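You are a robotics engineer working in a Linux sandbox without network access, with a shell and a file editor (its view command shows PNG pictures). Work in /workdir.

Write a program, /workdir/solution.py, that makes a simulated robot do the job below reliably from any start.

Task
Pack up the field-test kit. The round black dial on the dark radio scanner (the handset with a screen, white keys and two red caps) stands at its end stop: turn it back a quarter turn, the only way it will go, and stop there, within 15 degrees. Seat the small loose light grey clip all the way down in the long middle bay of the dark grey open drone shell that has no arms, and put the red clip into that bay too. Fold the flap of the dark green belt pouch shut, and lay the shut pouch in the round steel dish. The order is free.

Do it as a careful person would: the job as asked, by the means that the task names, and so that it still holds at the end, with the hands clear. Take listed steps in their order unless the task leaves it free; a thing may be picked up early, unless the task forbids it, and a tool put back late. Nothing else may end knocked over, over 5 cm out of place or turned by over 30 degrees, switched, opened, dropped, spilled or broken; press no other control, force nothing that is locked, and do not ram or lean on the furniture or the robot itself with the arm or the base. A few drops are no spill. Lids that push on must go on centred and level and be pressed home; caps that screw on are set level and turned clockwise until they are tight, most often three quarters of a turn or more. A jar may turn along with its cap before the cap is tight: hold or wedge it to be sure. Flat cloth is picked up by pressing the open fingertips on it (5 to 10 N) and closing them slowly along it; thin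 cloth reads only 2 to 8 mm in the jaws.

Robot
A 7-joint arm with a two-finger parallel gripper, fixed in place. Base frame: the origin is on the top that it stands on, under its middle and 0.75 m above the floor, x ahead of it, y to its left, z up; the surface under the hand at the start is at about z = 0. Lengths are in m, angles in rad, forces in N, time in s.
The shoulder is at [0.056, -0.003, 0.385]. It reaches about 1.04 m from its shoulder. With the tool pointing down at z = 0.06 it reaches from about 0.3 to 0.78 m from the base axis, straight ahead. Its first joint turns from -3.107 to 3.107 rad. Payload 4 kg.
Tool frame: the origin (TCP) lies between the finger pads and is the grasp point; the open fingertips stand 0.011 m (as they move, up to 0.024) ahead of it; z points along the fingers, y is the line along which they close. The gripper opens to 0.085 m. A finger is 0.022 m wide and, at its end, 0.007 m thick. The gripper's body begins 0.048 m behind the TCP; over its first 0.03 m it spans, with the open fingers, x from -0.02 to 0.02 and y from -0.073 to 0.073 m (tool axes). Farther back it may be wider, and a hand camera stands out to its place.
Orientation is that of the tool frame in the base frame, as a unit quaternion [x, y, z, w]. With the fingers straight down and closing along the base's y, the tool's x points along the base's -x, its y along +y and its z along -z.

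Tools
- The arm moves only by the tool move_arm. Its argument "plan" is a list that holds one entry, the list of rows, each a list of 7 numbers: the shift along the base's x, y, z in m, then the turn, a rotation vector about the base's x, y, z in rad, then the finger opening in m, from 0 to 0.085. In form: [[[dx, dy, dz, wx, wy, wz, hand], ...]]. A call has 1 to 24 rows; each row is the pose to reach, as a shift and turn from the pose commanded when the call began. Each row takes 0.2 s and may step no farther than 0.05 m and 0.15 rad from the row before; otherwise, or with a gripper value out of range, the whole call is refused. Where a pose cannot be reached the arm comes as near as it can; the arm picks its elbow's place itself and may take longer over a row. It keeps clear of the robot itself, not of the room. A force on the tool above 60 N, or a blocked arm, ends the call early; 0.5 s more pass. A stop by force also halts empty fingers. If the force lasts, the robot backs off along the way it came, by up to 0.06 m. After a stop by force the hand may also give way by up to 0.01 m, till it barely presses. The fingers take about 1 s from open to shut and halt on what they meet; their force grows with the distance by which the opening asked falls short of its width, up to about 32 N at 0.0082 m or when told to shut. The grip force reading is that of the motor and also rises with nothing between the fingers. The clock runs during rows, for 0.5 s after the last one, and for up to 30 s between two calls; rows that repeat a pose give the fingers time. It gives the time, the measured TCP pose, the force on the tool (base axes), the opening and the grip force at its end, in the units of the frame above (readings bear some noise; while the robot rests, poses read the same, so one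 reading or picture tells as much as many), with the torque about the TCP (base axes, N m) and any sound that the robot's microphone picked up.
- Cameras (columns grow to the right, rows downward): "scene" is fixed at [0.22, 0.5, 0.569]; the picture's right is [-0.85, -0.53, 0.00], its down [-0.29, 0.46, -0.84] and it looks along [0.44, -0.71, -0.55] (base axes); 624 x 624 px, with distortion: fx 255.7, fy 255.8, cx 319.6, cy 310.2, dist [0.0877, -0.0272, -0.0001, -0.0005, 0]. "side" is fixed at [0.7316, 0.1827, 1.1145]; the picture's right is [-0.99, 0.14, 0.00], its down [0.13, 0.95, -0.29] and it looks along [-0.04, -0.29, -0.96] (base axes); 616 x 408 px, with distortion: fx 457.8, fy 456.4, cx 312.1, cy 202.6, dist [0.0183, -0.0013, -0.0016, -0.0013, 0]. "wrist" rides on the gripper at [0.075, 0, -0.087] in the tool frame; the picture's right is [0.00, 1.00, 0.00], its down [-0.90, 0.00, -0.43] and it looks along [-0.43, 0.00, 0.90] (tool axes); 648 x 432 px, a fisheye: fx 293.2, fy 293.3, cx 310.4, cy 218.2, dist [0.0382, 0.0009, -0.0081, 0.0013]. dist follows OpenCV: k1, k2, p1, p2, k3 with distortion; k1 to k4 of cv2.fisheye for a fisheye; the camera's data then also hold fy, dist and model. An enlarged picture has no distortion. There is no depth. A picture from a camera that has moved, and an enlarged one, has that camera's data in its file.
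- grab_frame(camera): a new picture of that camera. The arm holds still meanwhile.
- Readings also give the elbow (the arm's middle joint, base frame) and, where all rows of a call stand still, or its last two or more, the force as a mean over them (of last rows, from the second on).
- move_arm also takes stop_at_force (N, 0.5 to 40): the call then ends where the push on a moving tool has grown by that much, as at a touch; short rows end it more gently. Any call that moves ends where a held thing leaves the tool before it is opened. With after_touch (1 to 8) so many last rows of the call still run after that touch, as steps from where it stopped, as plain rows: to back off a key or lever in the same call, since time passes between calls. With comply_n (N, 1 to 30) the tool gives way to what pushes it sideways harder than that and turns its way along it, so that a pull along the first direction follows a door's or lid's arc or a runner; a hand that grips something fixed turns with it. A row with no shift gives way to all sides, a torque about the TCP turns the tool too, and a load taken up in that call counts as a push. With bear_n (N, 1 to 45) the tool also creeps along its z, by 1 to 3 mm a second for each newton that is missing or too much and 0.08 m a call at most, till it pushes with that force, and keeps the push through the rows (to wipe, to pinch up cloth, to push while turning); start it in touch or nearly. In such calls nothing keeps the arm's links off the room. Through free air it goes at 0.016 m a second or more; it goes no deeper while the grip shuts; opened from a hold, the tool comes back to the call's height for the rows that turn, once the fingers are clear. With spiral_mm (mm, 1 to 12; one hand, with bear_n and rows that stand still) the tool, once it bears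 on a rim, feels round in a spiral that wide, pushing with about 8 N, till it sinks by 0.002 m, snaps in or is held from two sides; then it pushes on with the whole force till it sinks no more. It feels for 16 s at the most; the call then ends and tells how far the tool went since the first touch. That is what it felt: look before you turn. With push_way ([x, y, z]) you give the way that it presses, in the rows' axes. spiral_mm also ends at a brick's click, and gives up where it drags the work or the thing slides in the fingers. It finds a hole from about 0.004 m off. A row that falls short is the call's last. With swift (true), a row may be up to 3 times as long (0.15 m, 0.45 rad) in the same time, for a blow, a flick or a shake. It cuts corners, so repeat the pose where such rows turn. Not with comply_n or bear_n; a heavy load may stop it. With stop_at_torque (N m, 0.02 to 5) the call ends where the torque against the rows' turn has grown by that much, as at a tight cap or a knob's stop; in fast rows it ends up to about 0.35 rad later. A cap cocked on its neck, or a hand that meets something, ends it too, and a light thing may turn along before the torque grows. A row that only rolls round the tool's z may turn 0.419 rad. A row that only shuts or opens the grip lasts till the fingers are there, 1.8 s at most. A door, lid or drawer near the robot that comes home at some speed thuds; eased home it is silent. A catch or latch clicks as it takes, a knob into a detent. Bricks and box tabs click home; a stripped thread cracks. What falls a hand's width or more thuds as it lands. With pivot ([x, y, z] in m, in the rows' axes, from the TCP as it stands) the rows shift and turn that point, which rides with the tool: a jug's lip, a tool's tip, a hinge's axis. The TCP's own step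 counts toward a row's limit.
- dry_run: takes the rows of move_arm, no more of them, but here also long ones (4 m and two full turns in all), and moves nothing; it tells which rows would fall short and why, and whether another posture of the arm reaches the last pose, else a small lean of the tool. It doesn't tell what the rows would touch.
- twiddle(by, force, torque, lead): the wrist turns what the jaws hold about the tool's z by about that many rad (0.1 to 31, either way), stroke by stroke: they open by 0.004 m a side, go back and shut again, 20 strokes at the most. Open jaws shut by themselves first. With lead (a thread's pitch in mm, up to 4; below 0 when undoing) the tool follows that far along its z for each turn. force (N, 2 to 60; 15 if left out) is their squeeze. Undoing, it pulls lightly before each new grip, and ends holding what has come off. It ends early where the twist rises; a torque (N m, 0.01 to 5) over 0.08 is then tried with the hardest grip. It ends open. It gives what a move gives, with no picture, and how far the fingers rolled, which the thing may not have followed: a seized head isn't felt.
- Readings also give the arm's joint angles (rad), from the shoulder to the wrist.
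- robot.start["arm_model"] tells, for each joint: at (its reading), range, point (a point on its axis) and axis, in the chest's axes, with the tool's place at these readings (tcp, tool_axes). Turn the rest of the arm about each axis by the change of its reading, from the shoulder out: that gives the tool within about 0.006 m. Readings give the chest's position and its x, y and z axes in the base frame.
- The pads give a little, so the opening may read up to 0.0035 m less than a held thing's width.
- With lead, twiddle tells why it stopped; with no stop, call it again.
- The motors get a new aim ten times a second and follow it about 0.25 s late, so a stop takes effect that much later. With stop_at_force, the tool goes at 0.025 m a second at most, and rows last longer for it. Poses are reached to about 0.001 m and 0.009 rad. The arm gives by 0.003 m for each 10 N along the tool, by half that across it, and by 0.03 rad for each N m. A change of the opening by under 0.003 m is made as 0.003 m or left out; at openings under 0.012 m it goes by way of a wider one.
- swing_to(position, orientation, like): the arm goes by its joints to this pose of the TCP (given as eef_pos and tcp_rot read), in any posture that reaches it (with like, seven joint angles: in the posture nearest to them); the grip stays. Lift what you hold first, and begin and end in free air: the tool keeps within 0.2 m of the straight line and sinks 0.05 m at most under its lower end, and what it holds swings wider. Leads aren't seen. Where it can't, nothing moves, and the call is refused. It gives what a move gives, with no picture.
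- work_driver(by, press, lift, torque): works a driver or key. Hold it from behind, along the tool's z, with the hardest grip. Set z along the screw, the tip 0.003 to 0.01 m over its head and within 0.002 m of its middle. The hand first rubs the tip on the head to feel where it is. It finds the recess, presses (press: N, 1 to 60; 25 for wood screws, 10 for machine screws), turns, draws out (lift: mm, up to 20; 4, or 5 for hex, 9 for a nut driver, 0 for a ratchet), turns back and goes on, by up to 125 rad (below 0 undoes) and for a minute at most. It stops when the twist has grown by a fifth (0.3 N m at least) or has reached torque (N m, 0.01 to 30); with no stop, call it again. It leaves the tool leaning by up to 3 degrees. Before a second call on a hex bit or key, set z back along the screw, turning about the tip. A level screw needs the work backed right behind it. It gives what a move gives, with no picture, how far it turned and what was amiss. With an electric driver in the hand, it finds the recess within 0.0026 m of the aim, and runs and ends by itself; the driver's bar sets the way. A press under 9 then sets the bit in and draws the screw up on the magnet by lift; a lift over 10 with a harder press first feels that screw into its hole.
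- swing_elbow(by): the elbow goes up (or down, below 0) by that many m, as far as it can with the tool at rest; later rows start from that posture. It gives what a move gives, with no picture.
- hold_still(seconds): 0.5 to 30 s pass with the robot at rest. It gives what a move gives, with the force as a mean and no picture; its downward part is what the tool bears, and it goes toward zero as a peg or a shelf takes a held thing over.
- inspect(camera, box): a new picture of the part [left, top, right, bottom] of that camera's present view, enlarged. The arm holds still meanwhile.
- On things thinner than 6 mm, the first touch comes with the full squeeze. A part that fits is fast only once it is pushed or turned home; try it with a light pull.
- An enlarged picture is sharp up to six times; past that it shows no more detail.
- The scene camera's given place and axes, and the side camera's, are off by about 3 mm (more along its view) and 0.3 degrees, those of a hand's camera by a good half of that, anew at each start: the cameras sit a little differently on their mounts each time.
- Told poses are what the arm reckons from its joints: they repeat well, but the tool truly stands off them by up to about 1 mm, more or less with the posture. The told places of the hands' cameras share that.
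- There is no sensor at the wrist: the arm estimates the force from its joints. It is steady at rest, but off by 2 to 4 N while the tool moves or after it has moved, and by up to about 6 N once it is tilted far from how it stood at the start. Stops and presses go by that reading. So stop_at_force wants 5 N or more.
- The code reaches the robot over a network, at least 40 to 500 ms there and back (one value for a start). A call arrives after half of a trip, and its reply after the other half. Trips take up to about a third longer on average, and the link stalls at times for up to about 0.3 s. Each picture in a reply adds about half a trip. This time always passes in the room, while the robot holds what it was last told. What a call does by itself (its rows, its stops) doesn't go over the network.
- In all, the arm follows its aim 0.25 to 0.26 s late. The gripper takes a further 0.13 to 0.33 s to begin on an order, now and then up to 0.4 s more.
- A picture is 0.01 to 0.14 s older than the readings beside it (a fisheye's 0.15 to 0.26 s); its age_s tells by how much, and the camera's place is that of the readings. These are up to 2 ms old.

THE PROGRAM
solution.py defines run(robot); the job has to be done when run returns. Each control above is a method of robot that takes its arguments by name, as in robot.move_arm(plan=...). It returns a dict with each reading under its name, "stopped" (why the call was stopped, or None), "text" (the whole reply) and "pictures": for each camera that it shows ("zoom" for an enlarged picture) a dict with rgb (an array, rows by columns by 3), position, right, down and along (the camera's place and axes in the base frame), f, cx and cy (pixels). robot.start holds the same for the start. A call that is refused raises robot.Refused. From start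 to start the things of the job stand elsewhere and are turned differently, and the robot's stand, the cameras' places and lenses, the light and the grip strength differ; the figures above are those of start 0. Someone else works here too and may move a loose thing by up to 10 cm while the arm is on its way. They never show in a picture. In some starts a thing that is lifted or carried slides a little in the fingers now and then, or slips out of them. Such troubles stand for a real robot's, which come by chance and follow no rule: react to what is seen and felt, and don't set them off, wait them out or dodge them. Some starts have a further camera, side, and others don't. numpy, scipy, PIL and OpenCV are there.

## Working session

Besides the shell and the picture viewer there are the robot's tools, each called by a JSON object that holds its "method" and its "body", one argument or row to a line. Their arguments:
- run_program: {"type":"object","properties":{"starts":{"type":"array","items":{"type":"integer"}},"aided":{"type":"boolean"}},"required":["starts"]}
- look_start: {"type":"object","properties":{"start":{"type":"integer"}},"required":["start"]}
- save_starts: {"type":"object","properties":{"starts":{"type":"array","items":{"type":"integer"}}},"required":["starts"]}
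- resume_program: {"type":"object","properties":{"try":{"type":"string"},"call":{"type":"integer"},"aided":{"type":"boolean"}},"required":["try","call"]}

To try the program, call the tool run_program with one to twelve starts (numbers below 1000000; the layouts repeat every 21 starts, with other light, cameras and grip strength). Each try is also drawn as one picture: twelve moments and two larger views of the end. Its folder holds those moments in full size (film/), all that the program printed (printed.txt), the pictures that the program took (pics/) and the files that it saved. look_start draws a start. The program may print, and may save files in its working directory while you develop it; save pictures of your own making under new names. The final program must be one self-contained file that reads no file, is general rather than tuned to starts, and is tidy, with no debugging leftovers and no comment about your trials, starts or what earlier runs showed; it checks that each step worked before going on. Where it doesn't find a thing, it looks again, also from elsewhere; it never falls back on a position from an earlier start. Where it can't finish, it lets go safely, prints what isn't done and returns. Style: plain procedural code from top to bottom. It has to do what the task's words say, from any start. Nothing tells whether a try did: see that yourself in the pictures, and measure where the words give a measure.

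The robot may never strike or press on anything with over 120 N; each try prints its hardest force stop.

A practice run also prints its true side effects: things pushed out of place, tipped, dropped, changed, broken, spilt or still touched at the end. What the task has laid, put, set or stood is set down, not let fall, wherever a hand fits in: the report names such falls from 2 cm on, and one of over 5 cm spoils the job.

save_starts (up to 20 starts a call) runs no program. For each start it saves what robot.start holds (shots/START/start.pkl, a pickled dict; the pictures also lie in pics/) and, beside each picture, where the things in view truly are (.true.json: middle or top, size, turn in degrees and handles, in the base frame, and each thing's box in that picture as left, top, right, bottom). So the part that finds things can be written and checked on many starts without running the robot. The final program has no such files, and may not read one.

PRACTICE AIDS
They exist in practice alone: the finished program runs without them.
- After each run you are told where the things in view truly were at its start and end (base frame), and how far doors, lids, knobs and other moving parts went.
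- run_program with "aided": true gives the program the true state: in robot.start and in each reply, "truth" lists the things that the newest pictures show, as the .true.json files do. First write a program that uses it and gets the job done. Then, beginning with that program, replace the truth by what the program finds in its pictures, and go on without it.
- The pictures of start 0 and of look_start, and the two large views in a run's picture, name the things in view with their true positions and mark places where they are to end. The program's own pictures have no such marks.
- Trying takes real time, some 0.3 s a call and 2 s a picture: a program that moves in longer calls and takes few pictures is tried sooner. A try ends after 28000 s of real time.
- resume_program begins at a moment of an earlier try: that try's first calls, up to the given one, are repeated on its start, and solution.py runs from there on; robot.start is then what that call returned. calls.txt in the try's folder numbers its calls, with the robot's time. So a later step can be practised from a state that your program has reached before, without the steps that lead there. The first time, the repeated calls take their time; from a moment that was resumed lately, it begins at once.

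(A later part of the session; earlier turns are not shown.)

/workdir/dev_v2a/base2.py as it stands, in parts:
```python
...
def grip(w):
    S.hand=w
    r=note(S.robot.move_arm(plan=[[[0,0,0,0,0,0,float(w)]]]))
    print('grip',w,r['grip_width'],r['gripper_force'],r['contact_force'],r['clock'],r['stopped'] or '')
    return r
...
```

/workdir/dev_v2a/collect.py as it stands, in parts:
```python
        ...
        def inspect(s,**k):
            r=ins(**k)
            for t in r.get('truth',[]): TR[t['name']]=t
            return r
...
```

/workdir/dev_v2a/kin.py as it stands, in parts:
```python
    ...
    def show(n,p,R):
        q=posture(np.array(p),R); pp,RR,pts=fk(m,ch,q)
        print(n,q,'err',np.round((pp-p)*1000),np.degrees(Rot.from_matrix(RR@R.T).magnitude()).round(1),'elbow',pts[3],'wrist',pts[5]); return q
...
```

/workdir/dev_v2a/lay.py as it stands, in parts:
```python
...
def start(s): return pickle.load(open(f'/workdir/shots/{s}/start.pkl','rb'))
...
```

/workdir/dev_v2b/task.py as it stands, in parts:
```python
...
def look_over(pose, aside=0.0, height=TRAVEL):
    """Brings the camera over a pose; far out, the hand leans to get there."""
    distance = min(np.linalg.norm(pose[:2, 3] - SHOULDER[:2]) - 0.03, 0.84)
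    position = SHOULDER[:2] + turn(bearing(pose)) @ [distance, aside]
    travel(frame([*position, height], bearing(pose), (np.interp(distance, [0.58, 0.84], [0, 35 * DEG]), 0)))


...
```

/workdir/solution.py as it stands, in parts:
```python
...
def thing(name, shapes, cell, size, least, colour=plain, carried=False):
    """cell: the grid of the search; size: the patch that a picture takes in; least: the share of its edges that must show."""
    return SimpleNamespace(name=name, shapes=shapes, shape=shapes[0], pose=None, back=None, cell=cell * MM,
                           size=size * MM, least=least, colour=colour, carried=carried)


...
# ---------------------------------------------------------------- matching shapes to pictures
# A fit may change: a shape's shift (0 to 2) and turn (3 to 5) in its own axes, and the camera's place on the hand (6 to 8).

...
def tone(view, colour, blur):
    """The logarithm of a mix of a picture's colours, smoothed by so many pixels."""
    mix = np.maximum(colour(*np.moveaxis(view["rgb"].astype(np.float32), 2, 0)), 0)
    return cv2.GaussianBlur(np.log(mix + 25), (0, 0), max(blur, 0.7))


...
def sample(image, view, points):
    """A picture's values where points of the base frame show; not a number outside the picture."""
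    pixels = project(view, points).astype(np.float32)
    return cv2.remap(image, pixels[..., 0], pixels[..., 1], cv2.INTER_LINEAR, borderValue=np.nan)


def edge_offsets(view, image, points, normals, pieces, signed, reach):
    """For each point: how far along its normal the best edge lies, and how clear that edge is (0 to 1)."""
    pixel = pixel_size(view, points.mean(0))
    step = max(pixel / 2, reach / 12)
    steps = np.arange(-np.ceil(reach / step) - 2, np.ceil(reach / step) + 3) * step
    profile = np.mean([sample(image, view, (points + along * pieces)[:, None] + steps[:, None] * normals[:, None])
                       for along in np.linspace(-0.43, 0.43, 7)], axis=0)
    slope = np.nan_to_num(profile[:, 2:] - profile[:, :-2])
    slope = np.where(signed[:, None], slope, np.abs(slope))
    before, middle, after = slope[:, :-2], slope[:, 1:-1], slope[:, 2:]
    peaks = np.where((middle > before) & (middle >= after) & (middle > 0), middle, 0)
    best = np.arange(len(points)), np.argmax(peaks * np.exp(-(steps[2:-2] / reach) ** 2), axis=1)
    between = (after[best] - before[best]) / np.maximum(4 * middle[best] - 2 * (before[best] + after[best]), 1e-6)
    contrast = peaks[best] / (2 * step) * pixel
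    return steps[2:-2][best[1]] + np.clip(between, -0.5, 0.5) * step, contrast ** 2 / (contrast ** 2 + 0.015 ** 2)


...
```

```bash
cd /workdir/dev && cat > head.py <<'EOF'
"""Packs up the field-test kit: the pouch shut and in the dish, both clips in the bay, the dial a quarter turn back.

Each thing is found by fitting a model of its edges to enlarged pictures from the wrist camera. Each step is a loop
that looks, acts and looks again, until the pictures show that the step is done.
"""
EOF
cat > motion.py <<'EOF'
from types import SimpleNamespace

import cv2
import numpy as np
from scipy.spatial.transform import Rotation

MM = 0.001
DEG = np.pi / 180

SHOULDER = np.array([0.06, 0.0, 0.385])
UPPER_ARM, FOREARM, HAND = 0.4208, 0.3143, 0.3095
TRAVEL_HEIGHT = 0.15
WIDE, PAD_WIDTH, FINGER_THICKNESS = 85, 22, 13

arm = SimpleNamespace(
    robot=None,
    hand=None, aim=None,  # the hand's pose, as measured and as asked
    width=None, opening=WIDE,  # the fingers' gap, as measured and as asked
    load=None,  # what was last picked up, and how
    view=None,  # the newest picture of a thing
    mount_error=np.zeros(3))  # how far the camera sits off its told place, in the hand's axes


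# ---------------------------------------------------------------- poses
# A pose is a 4 x 4 matrix in metres. The hand's pose has its origin at the TCP, x toward the camera and z back
# along the fingers, so that a hand that points down is upright. Sizes of things and openings are in mm.

def heading(angle):
    return np.array([np.cos(angle), np.sin(angle)])


def turn(angle):
    return np.array([[np.cos(angle), -np.sin(angle)], [np.sin(angle), np.cos(angle)]])


def nearest(angle, reference=0.0):
    """The angle, give or take whole turns, that lies nearest to the reference."""
    return reference + (angle - reference + np.pi) % (2 * np.pi) - np.pi


def frame(position, yaw=0.0, lean=(0, 0)):
    """The pose that is turned by yaw, and then tipped so that its underside points so far ahead and to the left."""
    pose = np.eye(4)
    pose[:3, :3] = (Rotation.from_euler("z", yaw) * Rotation.from_rotvec([lean[1], -lean[0], 0])).as_matrix()
    pose[:3, 3] = position
    return pose


def offset(x, y, z, yaw=0.0, lean=(0, 0)):
    """The same, with the position in mm."""
    return frame(np.array([x, y, z]) * MM, yaw, lean)


def raised(pose, height):
    return frame([0, 0, height]) @ pose


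def placed(pose, points):
    return np.asarray(points) @ pose[:3, :3].T + pose[:3, 3]


def apart(pose, other):
    return np.linalg.norm(pose[:3, 3] - other[:3, 3])


def bearing(pose):
    """The direction in which a pose lies from the shoulder."""
    return np.arctan2(pose[1, 3] - SHOULDER[1], pose[0, 3] - SHOULDER[0])


def lean_of(pose):
    across = np.hypot(*pose[2, :2])
    return pose[2, :2] / max(across, 1e-9) * np.arctan2(across, pose[2, 2])


def yaw_of(pose):
    """A pose's yaw, within half a turn of its bearing."""
    return nearest(np.arctan2(pose[1, 0] - pose[0, 1], pose[0, 0] + pose[1, 1]), bearing(pose))


def twist(pose):
    return abs(yaw_of(pose) - bearing(pose))


def on_desk(pose, height=0.0):
    return frame([*pose[:2, 3], height], yaw_of(pose))


def tips_at(pose, opening):
    """The hand's pose that brings the middle between its fingertips to a pose. The tips swing out as they shut."""
    return pose @ offset(0, 0, np.sqrt(57.5 ** 2 - (opening / 2 - 5.5) ** 2) - 33)


def tool_rotation(hand):
    return Rotation.from_matrix(hand[:3, :3] * [1, -1, -1])


def wrist_of(hand):
    """Where the wrist stands from the shoulder."""
    return placed(hand, [0, 0, HAND]) - SHOULDER


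def posture(hand):
    """Joint angles for a pose of the hand, with the elbow straight up and the wrist least twisted."""
    wrist = wrist_of(hand)
    span = min(np.linalg.norm(wrist), UPPER_ARM + FOREARM - 0.002)
    swivel = np.arctan2(wrist[1], wrist[0])
    elbow = np.arccos((span ** 2 - UPPER_ARM ** 2 - FOREARM ** 2) / (2 * UPPER_ARM * FOREARM))
    bend = np.arctan2(FOREARM * np.sin(elbow), UPPER_ARM + FOREARM * np.cos(elbow))
    lift = np.arctan2(np.hypot(*wrist[:2]), wrist[2]) - bend
    a, b, c = (Rotation.from_euler("ZY", [swivel, lift + elbow]).inv() * tool_rotation(hand)).as_euler("ZYZ")
    wrists = [(nearest(-a), b, nearest(np.pi - c)), (nearest(np.pi - a), -b, nearest(-c))]
    return np.array([swivel, lift, 0.0, elbow, *min(wrists, key=lambda w: abs(w[0]) + abs(w[2]))])


# ---------------------------------------------------------------- moving

def hand_in(reply):
    hand = frame(reply["eef_pos"])
    hand[:3, :3] = Rotation.from_quat(reply["tcp_rot"]).as_matrix() * [1, -1, -1]
    return hand


def arrived(reply, goal):
    """Takes in a reply, and tells whether the hand has come to the goal."""
    arm.hand, arm.width = hand_in(reply), reply["grip_width"] / MM
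    there = not reply.get("stopped") and apart(arm.hand, goal) < 6 * MM
    arm.aim = goal if there else arm.hand
    return there


def follow(poses, **options):
    """Takes the hand through these poses, and tells whether it came to the last."""
    for first in range(0, len(poses), 24):
        part = poses[first:first + 24]
        shifts = [(pose - arm.aim)[:3, 3] for pose in part]
        turns = [Rotation.from_matrix(pose[:3, :3] @ arm.aim[:3, :3].T).as_rotvec() for pose in part]
        rows = np.c_[shifts, turns, np.full(len(part), arm.opening * MM)]
        if not arrived(arm.robot.move_arm(plan=[rows.tolist()], **options), part[-1]):
            return False
    return True


def move(goal, step=0.025, **options):
    """A straight move; tells whether it came to its end."""
    begin, end = (np.array([*pose[:3, 3], yaw_of(pose), *lean_of(pose)]) for pose in (arm.aim, goal))
    count = int(np.ceil(max(apart(arm.aim, goal) / step, np.linalg.norm((end - begin)[3:]) / 0.13, 1)))
    return follow([frame(way[:3], way[3], way[4:]) for way in np.linspace(begin, end, count + 1)[1:]], **options)


def feel_to(goal, force=8, step=0.004):
    """Goes gently to a pose and stops at a touch. Gives how far short of it the hand ended."""
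    move(goal, step, stop_at_force=force)
    return apart(arm.hand, goal)


def rise(height=TRAVEL_HEIGHT):
    if arm.aim[2, 3] < height - MM:
        move(raised(arm.aim, height - arm.aim[2, 3]))


def travel(goal):
    """Takes the empty hand up, over and down to a pose, with the elbow high."""
    rise()
    above = raised(goal, max(0, TRAVEL_HEIGHT - goal[2, 3]))
    try:
        there = arrived(arm.robot.swing_to(position=above[:3, 3].tolist(), like=posture(above).tolist(),
                                           orientation=tool_rotation(above).as_quat().tolist()), above)
    except arm.robot.Refused:
        there = move(above)
    return there and (goal[2, 3] >= TRAVEL_HEIGHT or move(goal))


def set_fingers(opening):
    """Opens or shuts the fingers, and gives how wide they then stand."""
    if opening != arm.opening:
        arm.opening = opening
        arrived(arm.robot.move_arm(plan=[[[0, 0, 0, 0, 0, 0, float(opening * MM)]]]), arm.aim)
    return arm.width


def withdraw():
    """Takes the fingers straight up and clear, and opens them wide."""
    if arm.aim[2, 3] < TRAVEL_HEIGHT - 0.04:
        move(raised(arm.aim, 0.036), 0.006)
    rise()
    set_fingers(WIDE)


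# ---------------------------------------------------------------- pictures

def project(view, points):
    """Pixels of points of the base frame in a picture."""
    rays = points - view["position"]
    x, y, z = rays @ view["right"], rays @ view["down"], rays @ view["along"]
    if view.get("model") == "fisheye":
        radius = np.hypot(x, y) + 1e-12
        angle = np.arctan2(radius, z)
        scale = angle * np.polyval([*view["dist"][3::-1], 1], angle ** 2) / radius
    else:
        scale = 1 / np.maximum(z, 1e-6)
    return np.stack([view["cx"] + view["f"] * x * scale, view["cy"] + view.get("fy", view["f"]) * y * scale], -1)


def enlarge(box):
    view = dict(arm.robot.inspect(camera="wrist", box=[int(side) for side in box])["pictures"]["zoom"])
    view["hand"] = arm.hand[:3, :3]
    view["position"] = view["position"] + view["hand"] @ arm.mount_error
    return view


def picture(point, size):
    """An enlarged picture from the hand, once it has settled, of a patch of that size round a point."""
    arrived(arm.robot.hold_still(seconds=0.5), arm.aim)
    camera = arm.robot.start["pictures"]["wrist"]
    point = placed(hand_in(arm.robot.start) @ np.linalg.inv(arm.hand), point)
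    corner = np.array(camera["rgb"].shape[1::-1])
    middle = np.clip(project(camera, point), 0, corner)
    half = min(size / 2 / np.linalg.norm(point - camera["position"]), 0.8) * camera["f"]
    return enlarge([*np.maximum(middle - half, 0), *np.minimum(middle + half, corner)])
EOF
cat > shapes.py <<'EOF'


# ---------------------------------------------------------------- what the things look like
# A shape is what a thing shows as it rests on one of its sides. Each of its points stands for a piece of an edge:
# x, y, z (m), the heading of the normal, 1 if that is known to point to the lighter side, and the piece's length (m).

def edge(corners, z, lighter=1, spacing=2.0):
    """Points along a line; lighter is 1 where its left side is known to be the lighter one, and else 0."""
    points = []
    for a, b in zip(np.array(corners[:-1], float), np.array(corners[1:], float)):
        count = max(1, round(np.linalg.norm(b - a) / spacing))
        normal = np.arctan2(*(b - a)[::-1]) + np.pi / 2
        points += [[*(a + (b - a) * (k + 0.5) / count) * MM, z * MM, normal, lighter, spacing * MM]
                   for k in range(count)]
    return points


def loop(corners, z, lighter=1, spacing=2.0):
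    return edge([*corners, corners[0]], z, lighter, spacing)


def circle(centre, radius, z, lighter, count):
    return [[*(centre + radius * heading(angle)) * MM, z * MM, angle + np.pi, lighter, 6 * radius / count * MM]
            for angle in np.arange(count) * 2 * np.pi / count]


def stripe(corners, width, z, spacing):
    """Both edges of a light line."""
    return [[*((x, y) + width / 2 * MM * heading(outward)), height, outward + np.pi, 1, length]
            for x, y, height, normal, _, length in edge(corners, z, 1, spacing)
            for outward in (normal, normal + np.pi)]


def new_shape(points, outline=(), grip=None, width=None):
    """The outline is the footprint. The fingertips close along y at the point grip, where the thing has that width."""
    points = np.array(points)
    return SimpleNamespace(points=points, top=points[:, 2].max(), outline=outline, grip=grip, width=width)


def lying_shape(outline, length, a, b):
    """A prism that lies on the corners a and b of its outline."""
    x, z = ((np.array(loop(outline, 0, spacing=0.2))[:, :2] / MM - a) @ turn(np.arctan2(*(b - a)[::-1]))).T
    x -= (x.min() + x.max()) / 2
    ridge = [(along, z[abs(x - along) < 0.8].max()) for along in np.linspace(x.min() + 0.5, x.max() - 0.5, 11)]
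    ends = [[along * MM, side * length / 2 * MM, height * MM, -side * np.pi / 2, 1, 2 * MM]
            for along, height in ridge for side in (-1, 1)]
    footprint = [(x.min(), length / 2), (x.min(), -length / 2), (x.max(), -length / 2), (x.max(), length / 2)]
    sides = edge(footprint[:2], ridge[0][1]) + edge(footprint[2:], ridge[-1][1])
    return new_shape(ends + sides, footprint, (0, 0, z.max() - 9), length)


def clip_shapes(outline, height, grip, width):
    """A clip is a prism: it stands on either end, or lies on one of its sides."""
    mirrored = np.array(outline)[::-1] * [-1, 1]
    hull = cv2.convexHull(np.float32(outline))[:, 0]
    sides = [(a, b) for a, b in zip(hull, np.roll(hull, -1, 0)) if np.linalg.norm(b - a) > 8]
    return [new_shape(loop(outline, height), outline, grip, width),
            new_shape(loop(mirrored, height), mirrored, (-grip[0], *grip[1:]), width),
            *(lying_shape(outline, height, a, b) for a, b in sides)]


def plain(r, g, b):
    return 0.3 * r + 0.5 * g + 0.2 * b


def bluish(r, g, b):
    return b + 0.3 * (g - r)


def reddish(r, g, b):
    return 150 + (r + g) / 2 * np.clip((r - g - 10) / 50, 0, 1)


def new_thing(shapes, cell, size, least, colour=plain, carried=False):
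    """cell is the grid of the search (mm), size the patch that a picture of the thing takes in (mm), least the share
    of its edges that must show, and colour the mix that brings them out. Its pose is unknown until it is seen."""
    return SimpleNamespace(shapes=shapes, cell=cell * MM, size=size * MM, least=least, colour=colour, carried=carried,
                           shape=shapes[0], pose=None, way_back=None)


# The shell's frame lies in its middle bay, with x along the bay, from the block that stands in it to its end wall.
SHELL_RIM, BAY_FLOOR, BAY_END, BLOCK_FACE = 32, 2.7, 45.3, -14.3
BAY_WALLS = [(-39.2, 18.2), (48.0, 18.5), (44.6, -18.3), (-42.2, -18.5)]
SHELL_LEFT = [(-40.2, 20.6), (-38.3, 25.4), (-33.6, 32.7), (-27.4, 39.3), (-22.5, 42.7), (-18.1, 43.8), (-12.8, 42.5),
              (-6.7, 39.0), (-0.4, 34.7), (8.1, 31.0), (19.2, 27.8), (29.9, 26.2), (38.2, 26.0)]
SHELL_RIGHT = [(48.2, 26.8), (56.8, 27.9), (64.3, 26.8), (69.7, 23.5), (72.6, 17.2), (72.6, 7.5), (71.1, -5.9),
               (69.8, -19.1), (67.3, -25.5), (62.9, -29.7), (55.3, -31.3), (43.4, -29.9), (32.5, -27.9),
               (21.0, -27.7), (10.6, -29.0), (0.4, -32.8), (-8.4, -37.2), (-16.5, -42.6), (-22.8, -45.2),
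               (-27.7, -44.5), (-34.0, -39.2), (-39.3, -31.3), (-43.3, -22.6)]
SHELL_EDGES = (stripe(BAY_WALLS, 1.9, SHELL_RIM, 4) + stripe(SHELL_LEFT, 2.2, SHELL_RIM, 6)
               + stripe(SHELL_RIGHT, 2.2, SHELL_RIM, 6))
SHELL = new_thing([new_shape(SHELL_EDGES, SHELL_LEFT + SHELL_RIGHT)], cell=2, size=150, least=0.5)

GREY_OUTLINE = [(-12.3, 8.6), (-10.3, -8.7), (-2.3, -8.8), (-2.3, -4.5), (12.4, -4.4), (11.1, 8.5)]
GREY = new_thing(clip_shapes(GREY_OUTLINE, height=19, grip=(0, 0, 11), width=17.3),
                 cell=1.2, size=70, least=0.7, colour=bluish, carried=True)

RED_OUTLINE = [(-13.2, -8.7), (-0.8, -13.8), (-0.8, -3.1), (13.6, -2.6), (13.8, 6.3), (-0.9, 6.6), (-1.1, 13.8),
               (-7.2, 13.5), (-7.3, 10.1), (-13.8, 10.4)]
RED = new_thing(clip_shapes(RED_OUTLINE, height=21.3, grip=(13.4, 1.8, 14), width=8.7),
                cell=1.4, size=70, least=0.62, colour=reddish, carried=True)

# The pouch shows its stitches, its stud and its long sides; its x points to the flap's hinge.
POUCH_TOP, POUCH_MIDDLE, HINGE = 31, 2.5, (51.5, 2)
POUCH_OUTLINE = [(-50, -24), (53, -24), (53, 24), (-50, 24)]
POUCH_EDGES = (stripe([(-30, -14.7), (-12.3, 0), (-30, 14.7)], 1.0, POUCH_TOP, 2.5)
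               + circle((29, 0), 6, POUCH_TOP, 0, 10)
               + edge([(-40, 21.7), (48, 21.7)], POUCH_TOP, 0, 5) + edge([(-40, -21.7), (48, -21.7)], POUCH_TOP, 0, 5))
POUCH = new_thing([new_shape(POUCH_EDGES, POUCH_OUTLINE, width=40)], cell=1.6, size=150, least=0.55, carried=True)

# With the pouch in the hand, only two arcs of the dish's rim are in view.
DISH_FLOOR = 14
DISH_EDGES = circle((0, 0), 74.8, 42, 0, 60) + circle((0, 0), 63, DISH_FLOOR, 0, 30)
DISH = new_thing([new_shape(DISH_EDGES)], cell=2, size=210, least=0.52)
RIM_ARCS = [point for point in circle((0, 0), 74.8, 42, 0, 120)
            if 25 * DEG < abs(np.arctan2(point[1], point[0])) < 80 * DEG]
DISH_RIM = new_thing([new_shape(RIM_ARCS)], cell=2, size=210, least=0.88)

# The scanner shows its white keys, the light middle of its dial and its screen; the dial has a fan of marks.
DIAL_AXIS, DIAL_TOP = (-30.3, 24.6), 42
KEYS = [(-33, -17), (-42.3, -17), (-23.7, -17), (-33, -25.2), (-33, -8.8)]
SCANNER_EDGES = ([point for key in KEYS for point in circle(key, 3.1, 33, 1, 8)] + circle(DIAL_AXIS, 7, DIAL_TOP, 1, 12)
                 + loop([(-15.2, -32), (52, -32), (52, 21.2), (-15.2, 21.2)], 26, 0, 6))
SCANNER = new_thing([new_shape(SCANNER_EDGES)], cell=1.8, size=150, least=0.5)
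DIAL_MARKS = [point for angle in np.arange(-54, 55, 18) * DEG
              for point in stripe([7.4 * heading(angle), 8.6 * heading(angle)], 1.0, DIAL_TOP, 0.4)]
DIAL = new_thing([new_shape(circle((0, 0), 7.05, DIAL_TOP, 1, 36) + DIAL_MARKS, width=22)],
                 cell=0.3, size=45, least=0.7)
EOF
cat > match.py <<'EOF'


# ---------------------------------------------------------------- matching shapes to pictures
# A fit may change a shape's shift (0 to 2) and turn (3 to 5) in its own axes, and the camera's place (6 to 8).

SLIDE, LEVEL, ANYHOW, MOUNT = [0], [0, 1, 5], [0, 1, 2, 3, 4, 5], [6, 7, 8]
DIRECTIONS = 16


def tone(view, colour, blur):
    """The logarithm of a mix of a picture's colours, smoothed by so many pixels."""
    mix = np.maximum(colour(*np.moveaxis(view["rgb"].astype(np.float32), 2, 0)), 0)
    return cv2.GaussianBlur(np.log(mix + 25), (0, 0), max(blur, 0.7))


def pixel_size(view, point):
    return np.linalg.norm(point - view["position"]) / view["f"]


def sample(image, view, points):
    """A picture's values where points of the base frame show; not a number outside the picture."""
    pixels = project(view, points).astype(np.float32)
    return cv2.remap(image, pixels[..., 0], pixels[..., 1], cv2.INTER_LINEAR, borderValue=np.nan)


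def edge_offsets(view, image, points, normals, pieces, signed, reach):
    """For each point: how far along its normal the best edge lies, and how clear that edge is (0 to 1)."""
    pixel = pixel_size(view, points.mean(0))
    step = max(pixel / 2, reach / 12)
    steps = np.arange(-np.ceil(reach / step) - 2, np.ceil(reach / step) + 3) * step
    profile = np.mean([sample(image, view, (points + along * pieces)[:, None] + steps[:, None] * normals[:, None])
                       for along in np.linspace(-0.43, 0.43, 7)], axis=0)
    slope = np.nan_to_num(profile[:, 2:] - profile[:, :-2])
    slope = np.where(signed[:, None], slope, np.abs(slope))
    before, middle, after = slope[:, :-2], slope[:, 1:-1], slope[:, 2:]
    peaks = np.where((middle > before) & (middle >= after) & (middle > 0), middle, 0)
    best = np.arange(len(points)), np.argmax(peaks * np.exp(-(steps[2:-2] / reach) ** 2), axis=1)
    between = (after[best] - before[best]) / np.maximum(4 * middle[best] - 2 * (before[best] + after[best]), 1e-6)
    contrast = peaks[best] / (2 * step) * pixel
    return steps[2:-2][best[1]] + np.clip(between, -0.5, 0.5) * step, contrast ** 2 / (contrast ** 2 + 0.015 ** 2)


def fit(thing, shape, pose, views, free=LEVEL, mount=(0, 0, 0)):
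    """Draws a shape onto the edges in the pictures. The match holds its pose and the share of its edges that show."""
    middle = placed(pose, [0, 0, shape.top])
    grain = max(*(pixel_size(view, middle) for view in views), 0.35 * MM)
    images = [tone(view, thing.colour, 0.3 * MM / pixel_size(view, middle)) for view in views]
    damping = np.diag(np.repeat([1e-3, 1e-6, 1e-3], 3)[free])
    for reach in np.geomspace(1.5 * thing.cell if free == LEVEL else 4 * MM, 2 * grain, 7):
        points, axes = placed(pose, shape.points[:, :3]), pose[:3, :3]
        normals = heading(shape.points[:, 3]).T @ axes[:, :2].T
        pieces = np.cross(normals, axes[:, 2]) * shape.points[:, 5:]
        terms, edges = [], []
        for view, image in zip(views, images):
            view = {**view, "position": view["position"] + view["hand"] @ mount}
            rays = points - view["position"]
            shift = normals - np.outer(np.sum(normals * rays, 1) / (rays @ axes[:, 2]), axes[:, 2])
            terms.append(np.c_[shift @ axes, np.cross(points - pose[:3, 3], shift) @ axes, -shift @ view["hand"]])
            edges.append(edge_offsets(view, image, points, normals, pieces, shape.points[:, 4] > 0, reach))
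        terms, (offsets, weights) = np.vstack(terms)[:, free], np.hstack(edges)
        change, misses = np.zeros(9), offsets
        for _ in range(5):
            weighted = terms.T * weights / (1 + (misses / (0.4 * reach)) ** 2)
            change[free] = np.linalg.solve(weighted @ terms + damping, weighted @ offsets)
            misses = offsets - terms @ change[free]
        pose, mount = pose @ frame(change[:3], change[5], (-change[4], change[3])), mount + change[6:]
    share = np.mean(weights * np.exp(-(misses / (1.2 * grain)) ** 4))
    return SimpleNamespace(shape=shape, pose=pose, mount=mount, share=share)


def edge_maps(thing, views, ground, height, cells):
    """How clear an edge of each direction is in the cells of a square at that height over the ground pose.
    The first set of maps lets either side be the lighter one, the second doesn't."""
    fine = 2 if thing.cell > 0.6 * MM else 1
    ticks = (np.arange(cells * fine) - (cells * fine - 1) / 2) * thing.cell / fine
    plane = placed(ground, np.dstack(np.broadcast_arrays(ticks, ticks[:, None], height)))
    slope, deepest = np.zeros(plane.shape[:2], np.complex64), np.zeros(plane.shape[:2])
    for view in views:
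        scale = view["f"] * abs(view["along"][2]) / abs(view["position"][2] - height)
        image = sample(tone(view, thing.colour, 0.5 * thing.cell / fine * scale), view, plane)
        inside = cv2.distanceTransform(np.isfinite(image).astype(np.uint8), cv2.DIST_L1, 3) - 2
        gradient = (cv2.Sobel(image, -1, 1, 0) + 1j * cv2.Sobel(image, -1, 0, 1)) / 8
        slope, deepest = np.where(inside > deepest, gradient, slope), np.maximum(inside, deepest)
    strength, direction = np.abs(slope) ** 2 / (np.abs(slope) ** 2 + 0.03 ** 2), np.angle(slope)
    maps = []
    for angle in np.arange(DIRECTIONS) * 2 * np.pi / DIRECTIONS:
        answer = np.float32(strength * np.maximum(np.cos(direction - angle), 0) ** 4)
        maps.append(cv2.dilate(answer, np.ones((fine, fine)))[fine - 1::fine, fine - 1::fine])
    return np.maximum(maps, np.roll(maps, DIRECTIONS // 2, axis=0)), np.array(maps)


def candidates(thing, shape, views, ground, radius, swing=np.pi):
    """The three poses, within a radius and a swing of the ground pose, at which the pictures agree best with a shape."""
    extent = np.hypot(*shape.points[:, :2].T).max()
    margin, inner = int(extent / thing.cell) + 2, 2 * int(radius / thing.cell) + 1
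    heights = shape.top + np.round((shape.points[:, 2] - shape.top) / (3 * MM)) * 3 * MM
    maps = {height: edge_maps(thing, views, ground, height, inner + 2 * margin) for height in np.unique(heights)}
    best, best_yaw = np.full((inner, inner), -1, np.float32), np.zeros((inner, inner))
    for yaw in [0.0] if thing is DISH else np.arange(-swing, swing, 1.3 * thing.cell / extent):
        total = np.zeros_like(best)
        cells = np.rint(shape.points[:, :2] @ turn(yaw).T / thing.cell).astype(int) + margin
        for (column, row), height, (normal, signed) in zip(cells, heights, shape.points[:, 3:5]):
            direction = round((normal + yaw) / (2 * np.pi) * DIRECTIONS) % DIRECTIONS
            total += maps[height][int(signed)][direction, row:row + inner, column:column + inner]
        best_yaw[total > best] = yaw
        best = np.maximum(best, total)
    poses = []
    for _ in range(3):
        row, column = np.unravel_index(np.argmax(best), best.shape)
        x, y = (np.array([column, row]) - inner // 2) * thing.cell
        poses.append(ground @ frame([x, y, 0], best_yaw[row, column]))
        cv2.circle(best, (int(column), int(row)), max(2, int(0.3 * extent / thing.cell)), -1, -1)
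    return poses
EOF
cat > /tmp/cmp.py <<'EOF'
import numpy as np,time,json,glob,cv2
def load(d):
    g={}
    for f in ('motion','shapes','match'): exec(open(f'/workdir/{d}/{f}.py').read(),g)
    return g
A,B=load('dev_v2b'),load('dev')
for n in 'SHELL GREY RED POUCH DISH DISH_RIM SCANNER DIAL'.split():
    a,b=A[n],B[n]
    print(n,len(a.shapes),len(b.shapes),max(abs(x.points-y.points).max() for x,y in zip(a.shapes,b.shapes)),[getattr(a,k)==getattr(b,k) for k in('cell','size','least','carried')],all(np.allclose(x.grip or 0,y.grip or 0) and x.width==y.width for x,y in zip(a.shapes,b.shapes)))
fs=sorted(glob.glob('/workdir/runs/022_start21/pics/*_zoom.png'))[:6]
V=[]
for f in fs:
    v=json.load(open(f[:-3]+'json')); v={k:(np.array(x) if isinstance(x,list) else x) for k,x in v.items()}; v['rgb']=cv2.imread(f)[:,:,::-1].copy(); v['hand']=np.eye(3); V.append(v)
for n in 'SHELL GREY DISH SCANNER'.split():
    o=[]
    for G in (A,B):
        t=time.time(); o.append(np.array(G['candidates'](G[n],G[n].shape,V,G['offset'](760,-100,0),0.42))); print(round(time.time()-t,1),end=' ')
    print(n,abs(o[0]-o[1]).max())
h=A['frame']([.6,.1,.15],.3,(.2,.1)); print(np.array(A['posture'](h))-B['posture'](h))
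EOF
python3 /tmp/cmp.py; awk 'length>120{print FILENAME": "FNR}' head.py motion.py shapes.py match.py
```

```text
SHELL 1 1 0.0 [True, True, True, True] True
GREY 7 7 0.0 [True, True, True, True] True
RED 7 7 0.0 [True, True, True, True] True
POUCH 1 1 0.0 [True, True, True, True] True
DISH 1 1 0.0 [True, True, True, True] True
DISH_RIM 1 1 0.0 [True, True, True, True] True
SCANNER 1 1 0.0 [True, True, True, True] True
DIAL 1 1 0.0 [True, True, True, True] True
3.5 3.9 SHELL 0.0
2.6 2.8 GREY 0.0
1.4 2.1 DISH 0.0
4.7 5.8 SCANNER 0.0
[0. 0. 0. 0. 0. 0. 0.]
match.py: 93
```

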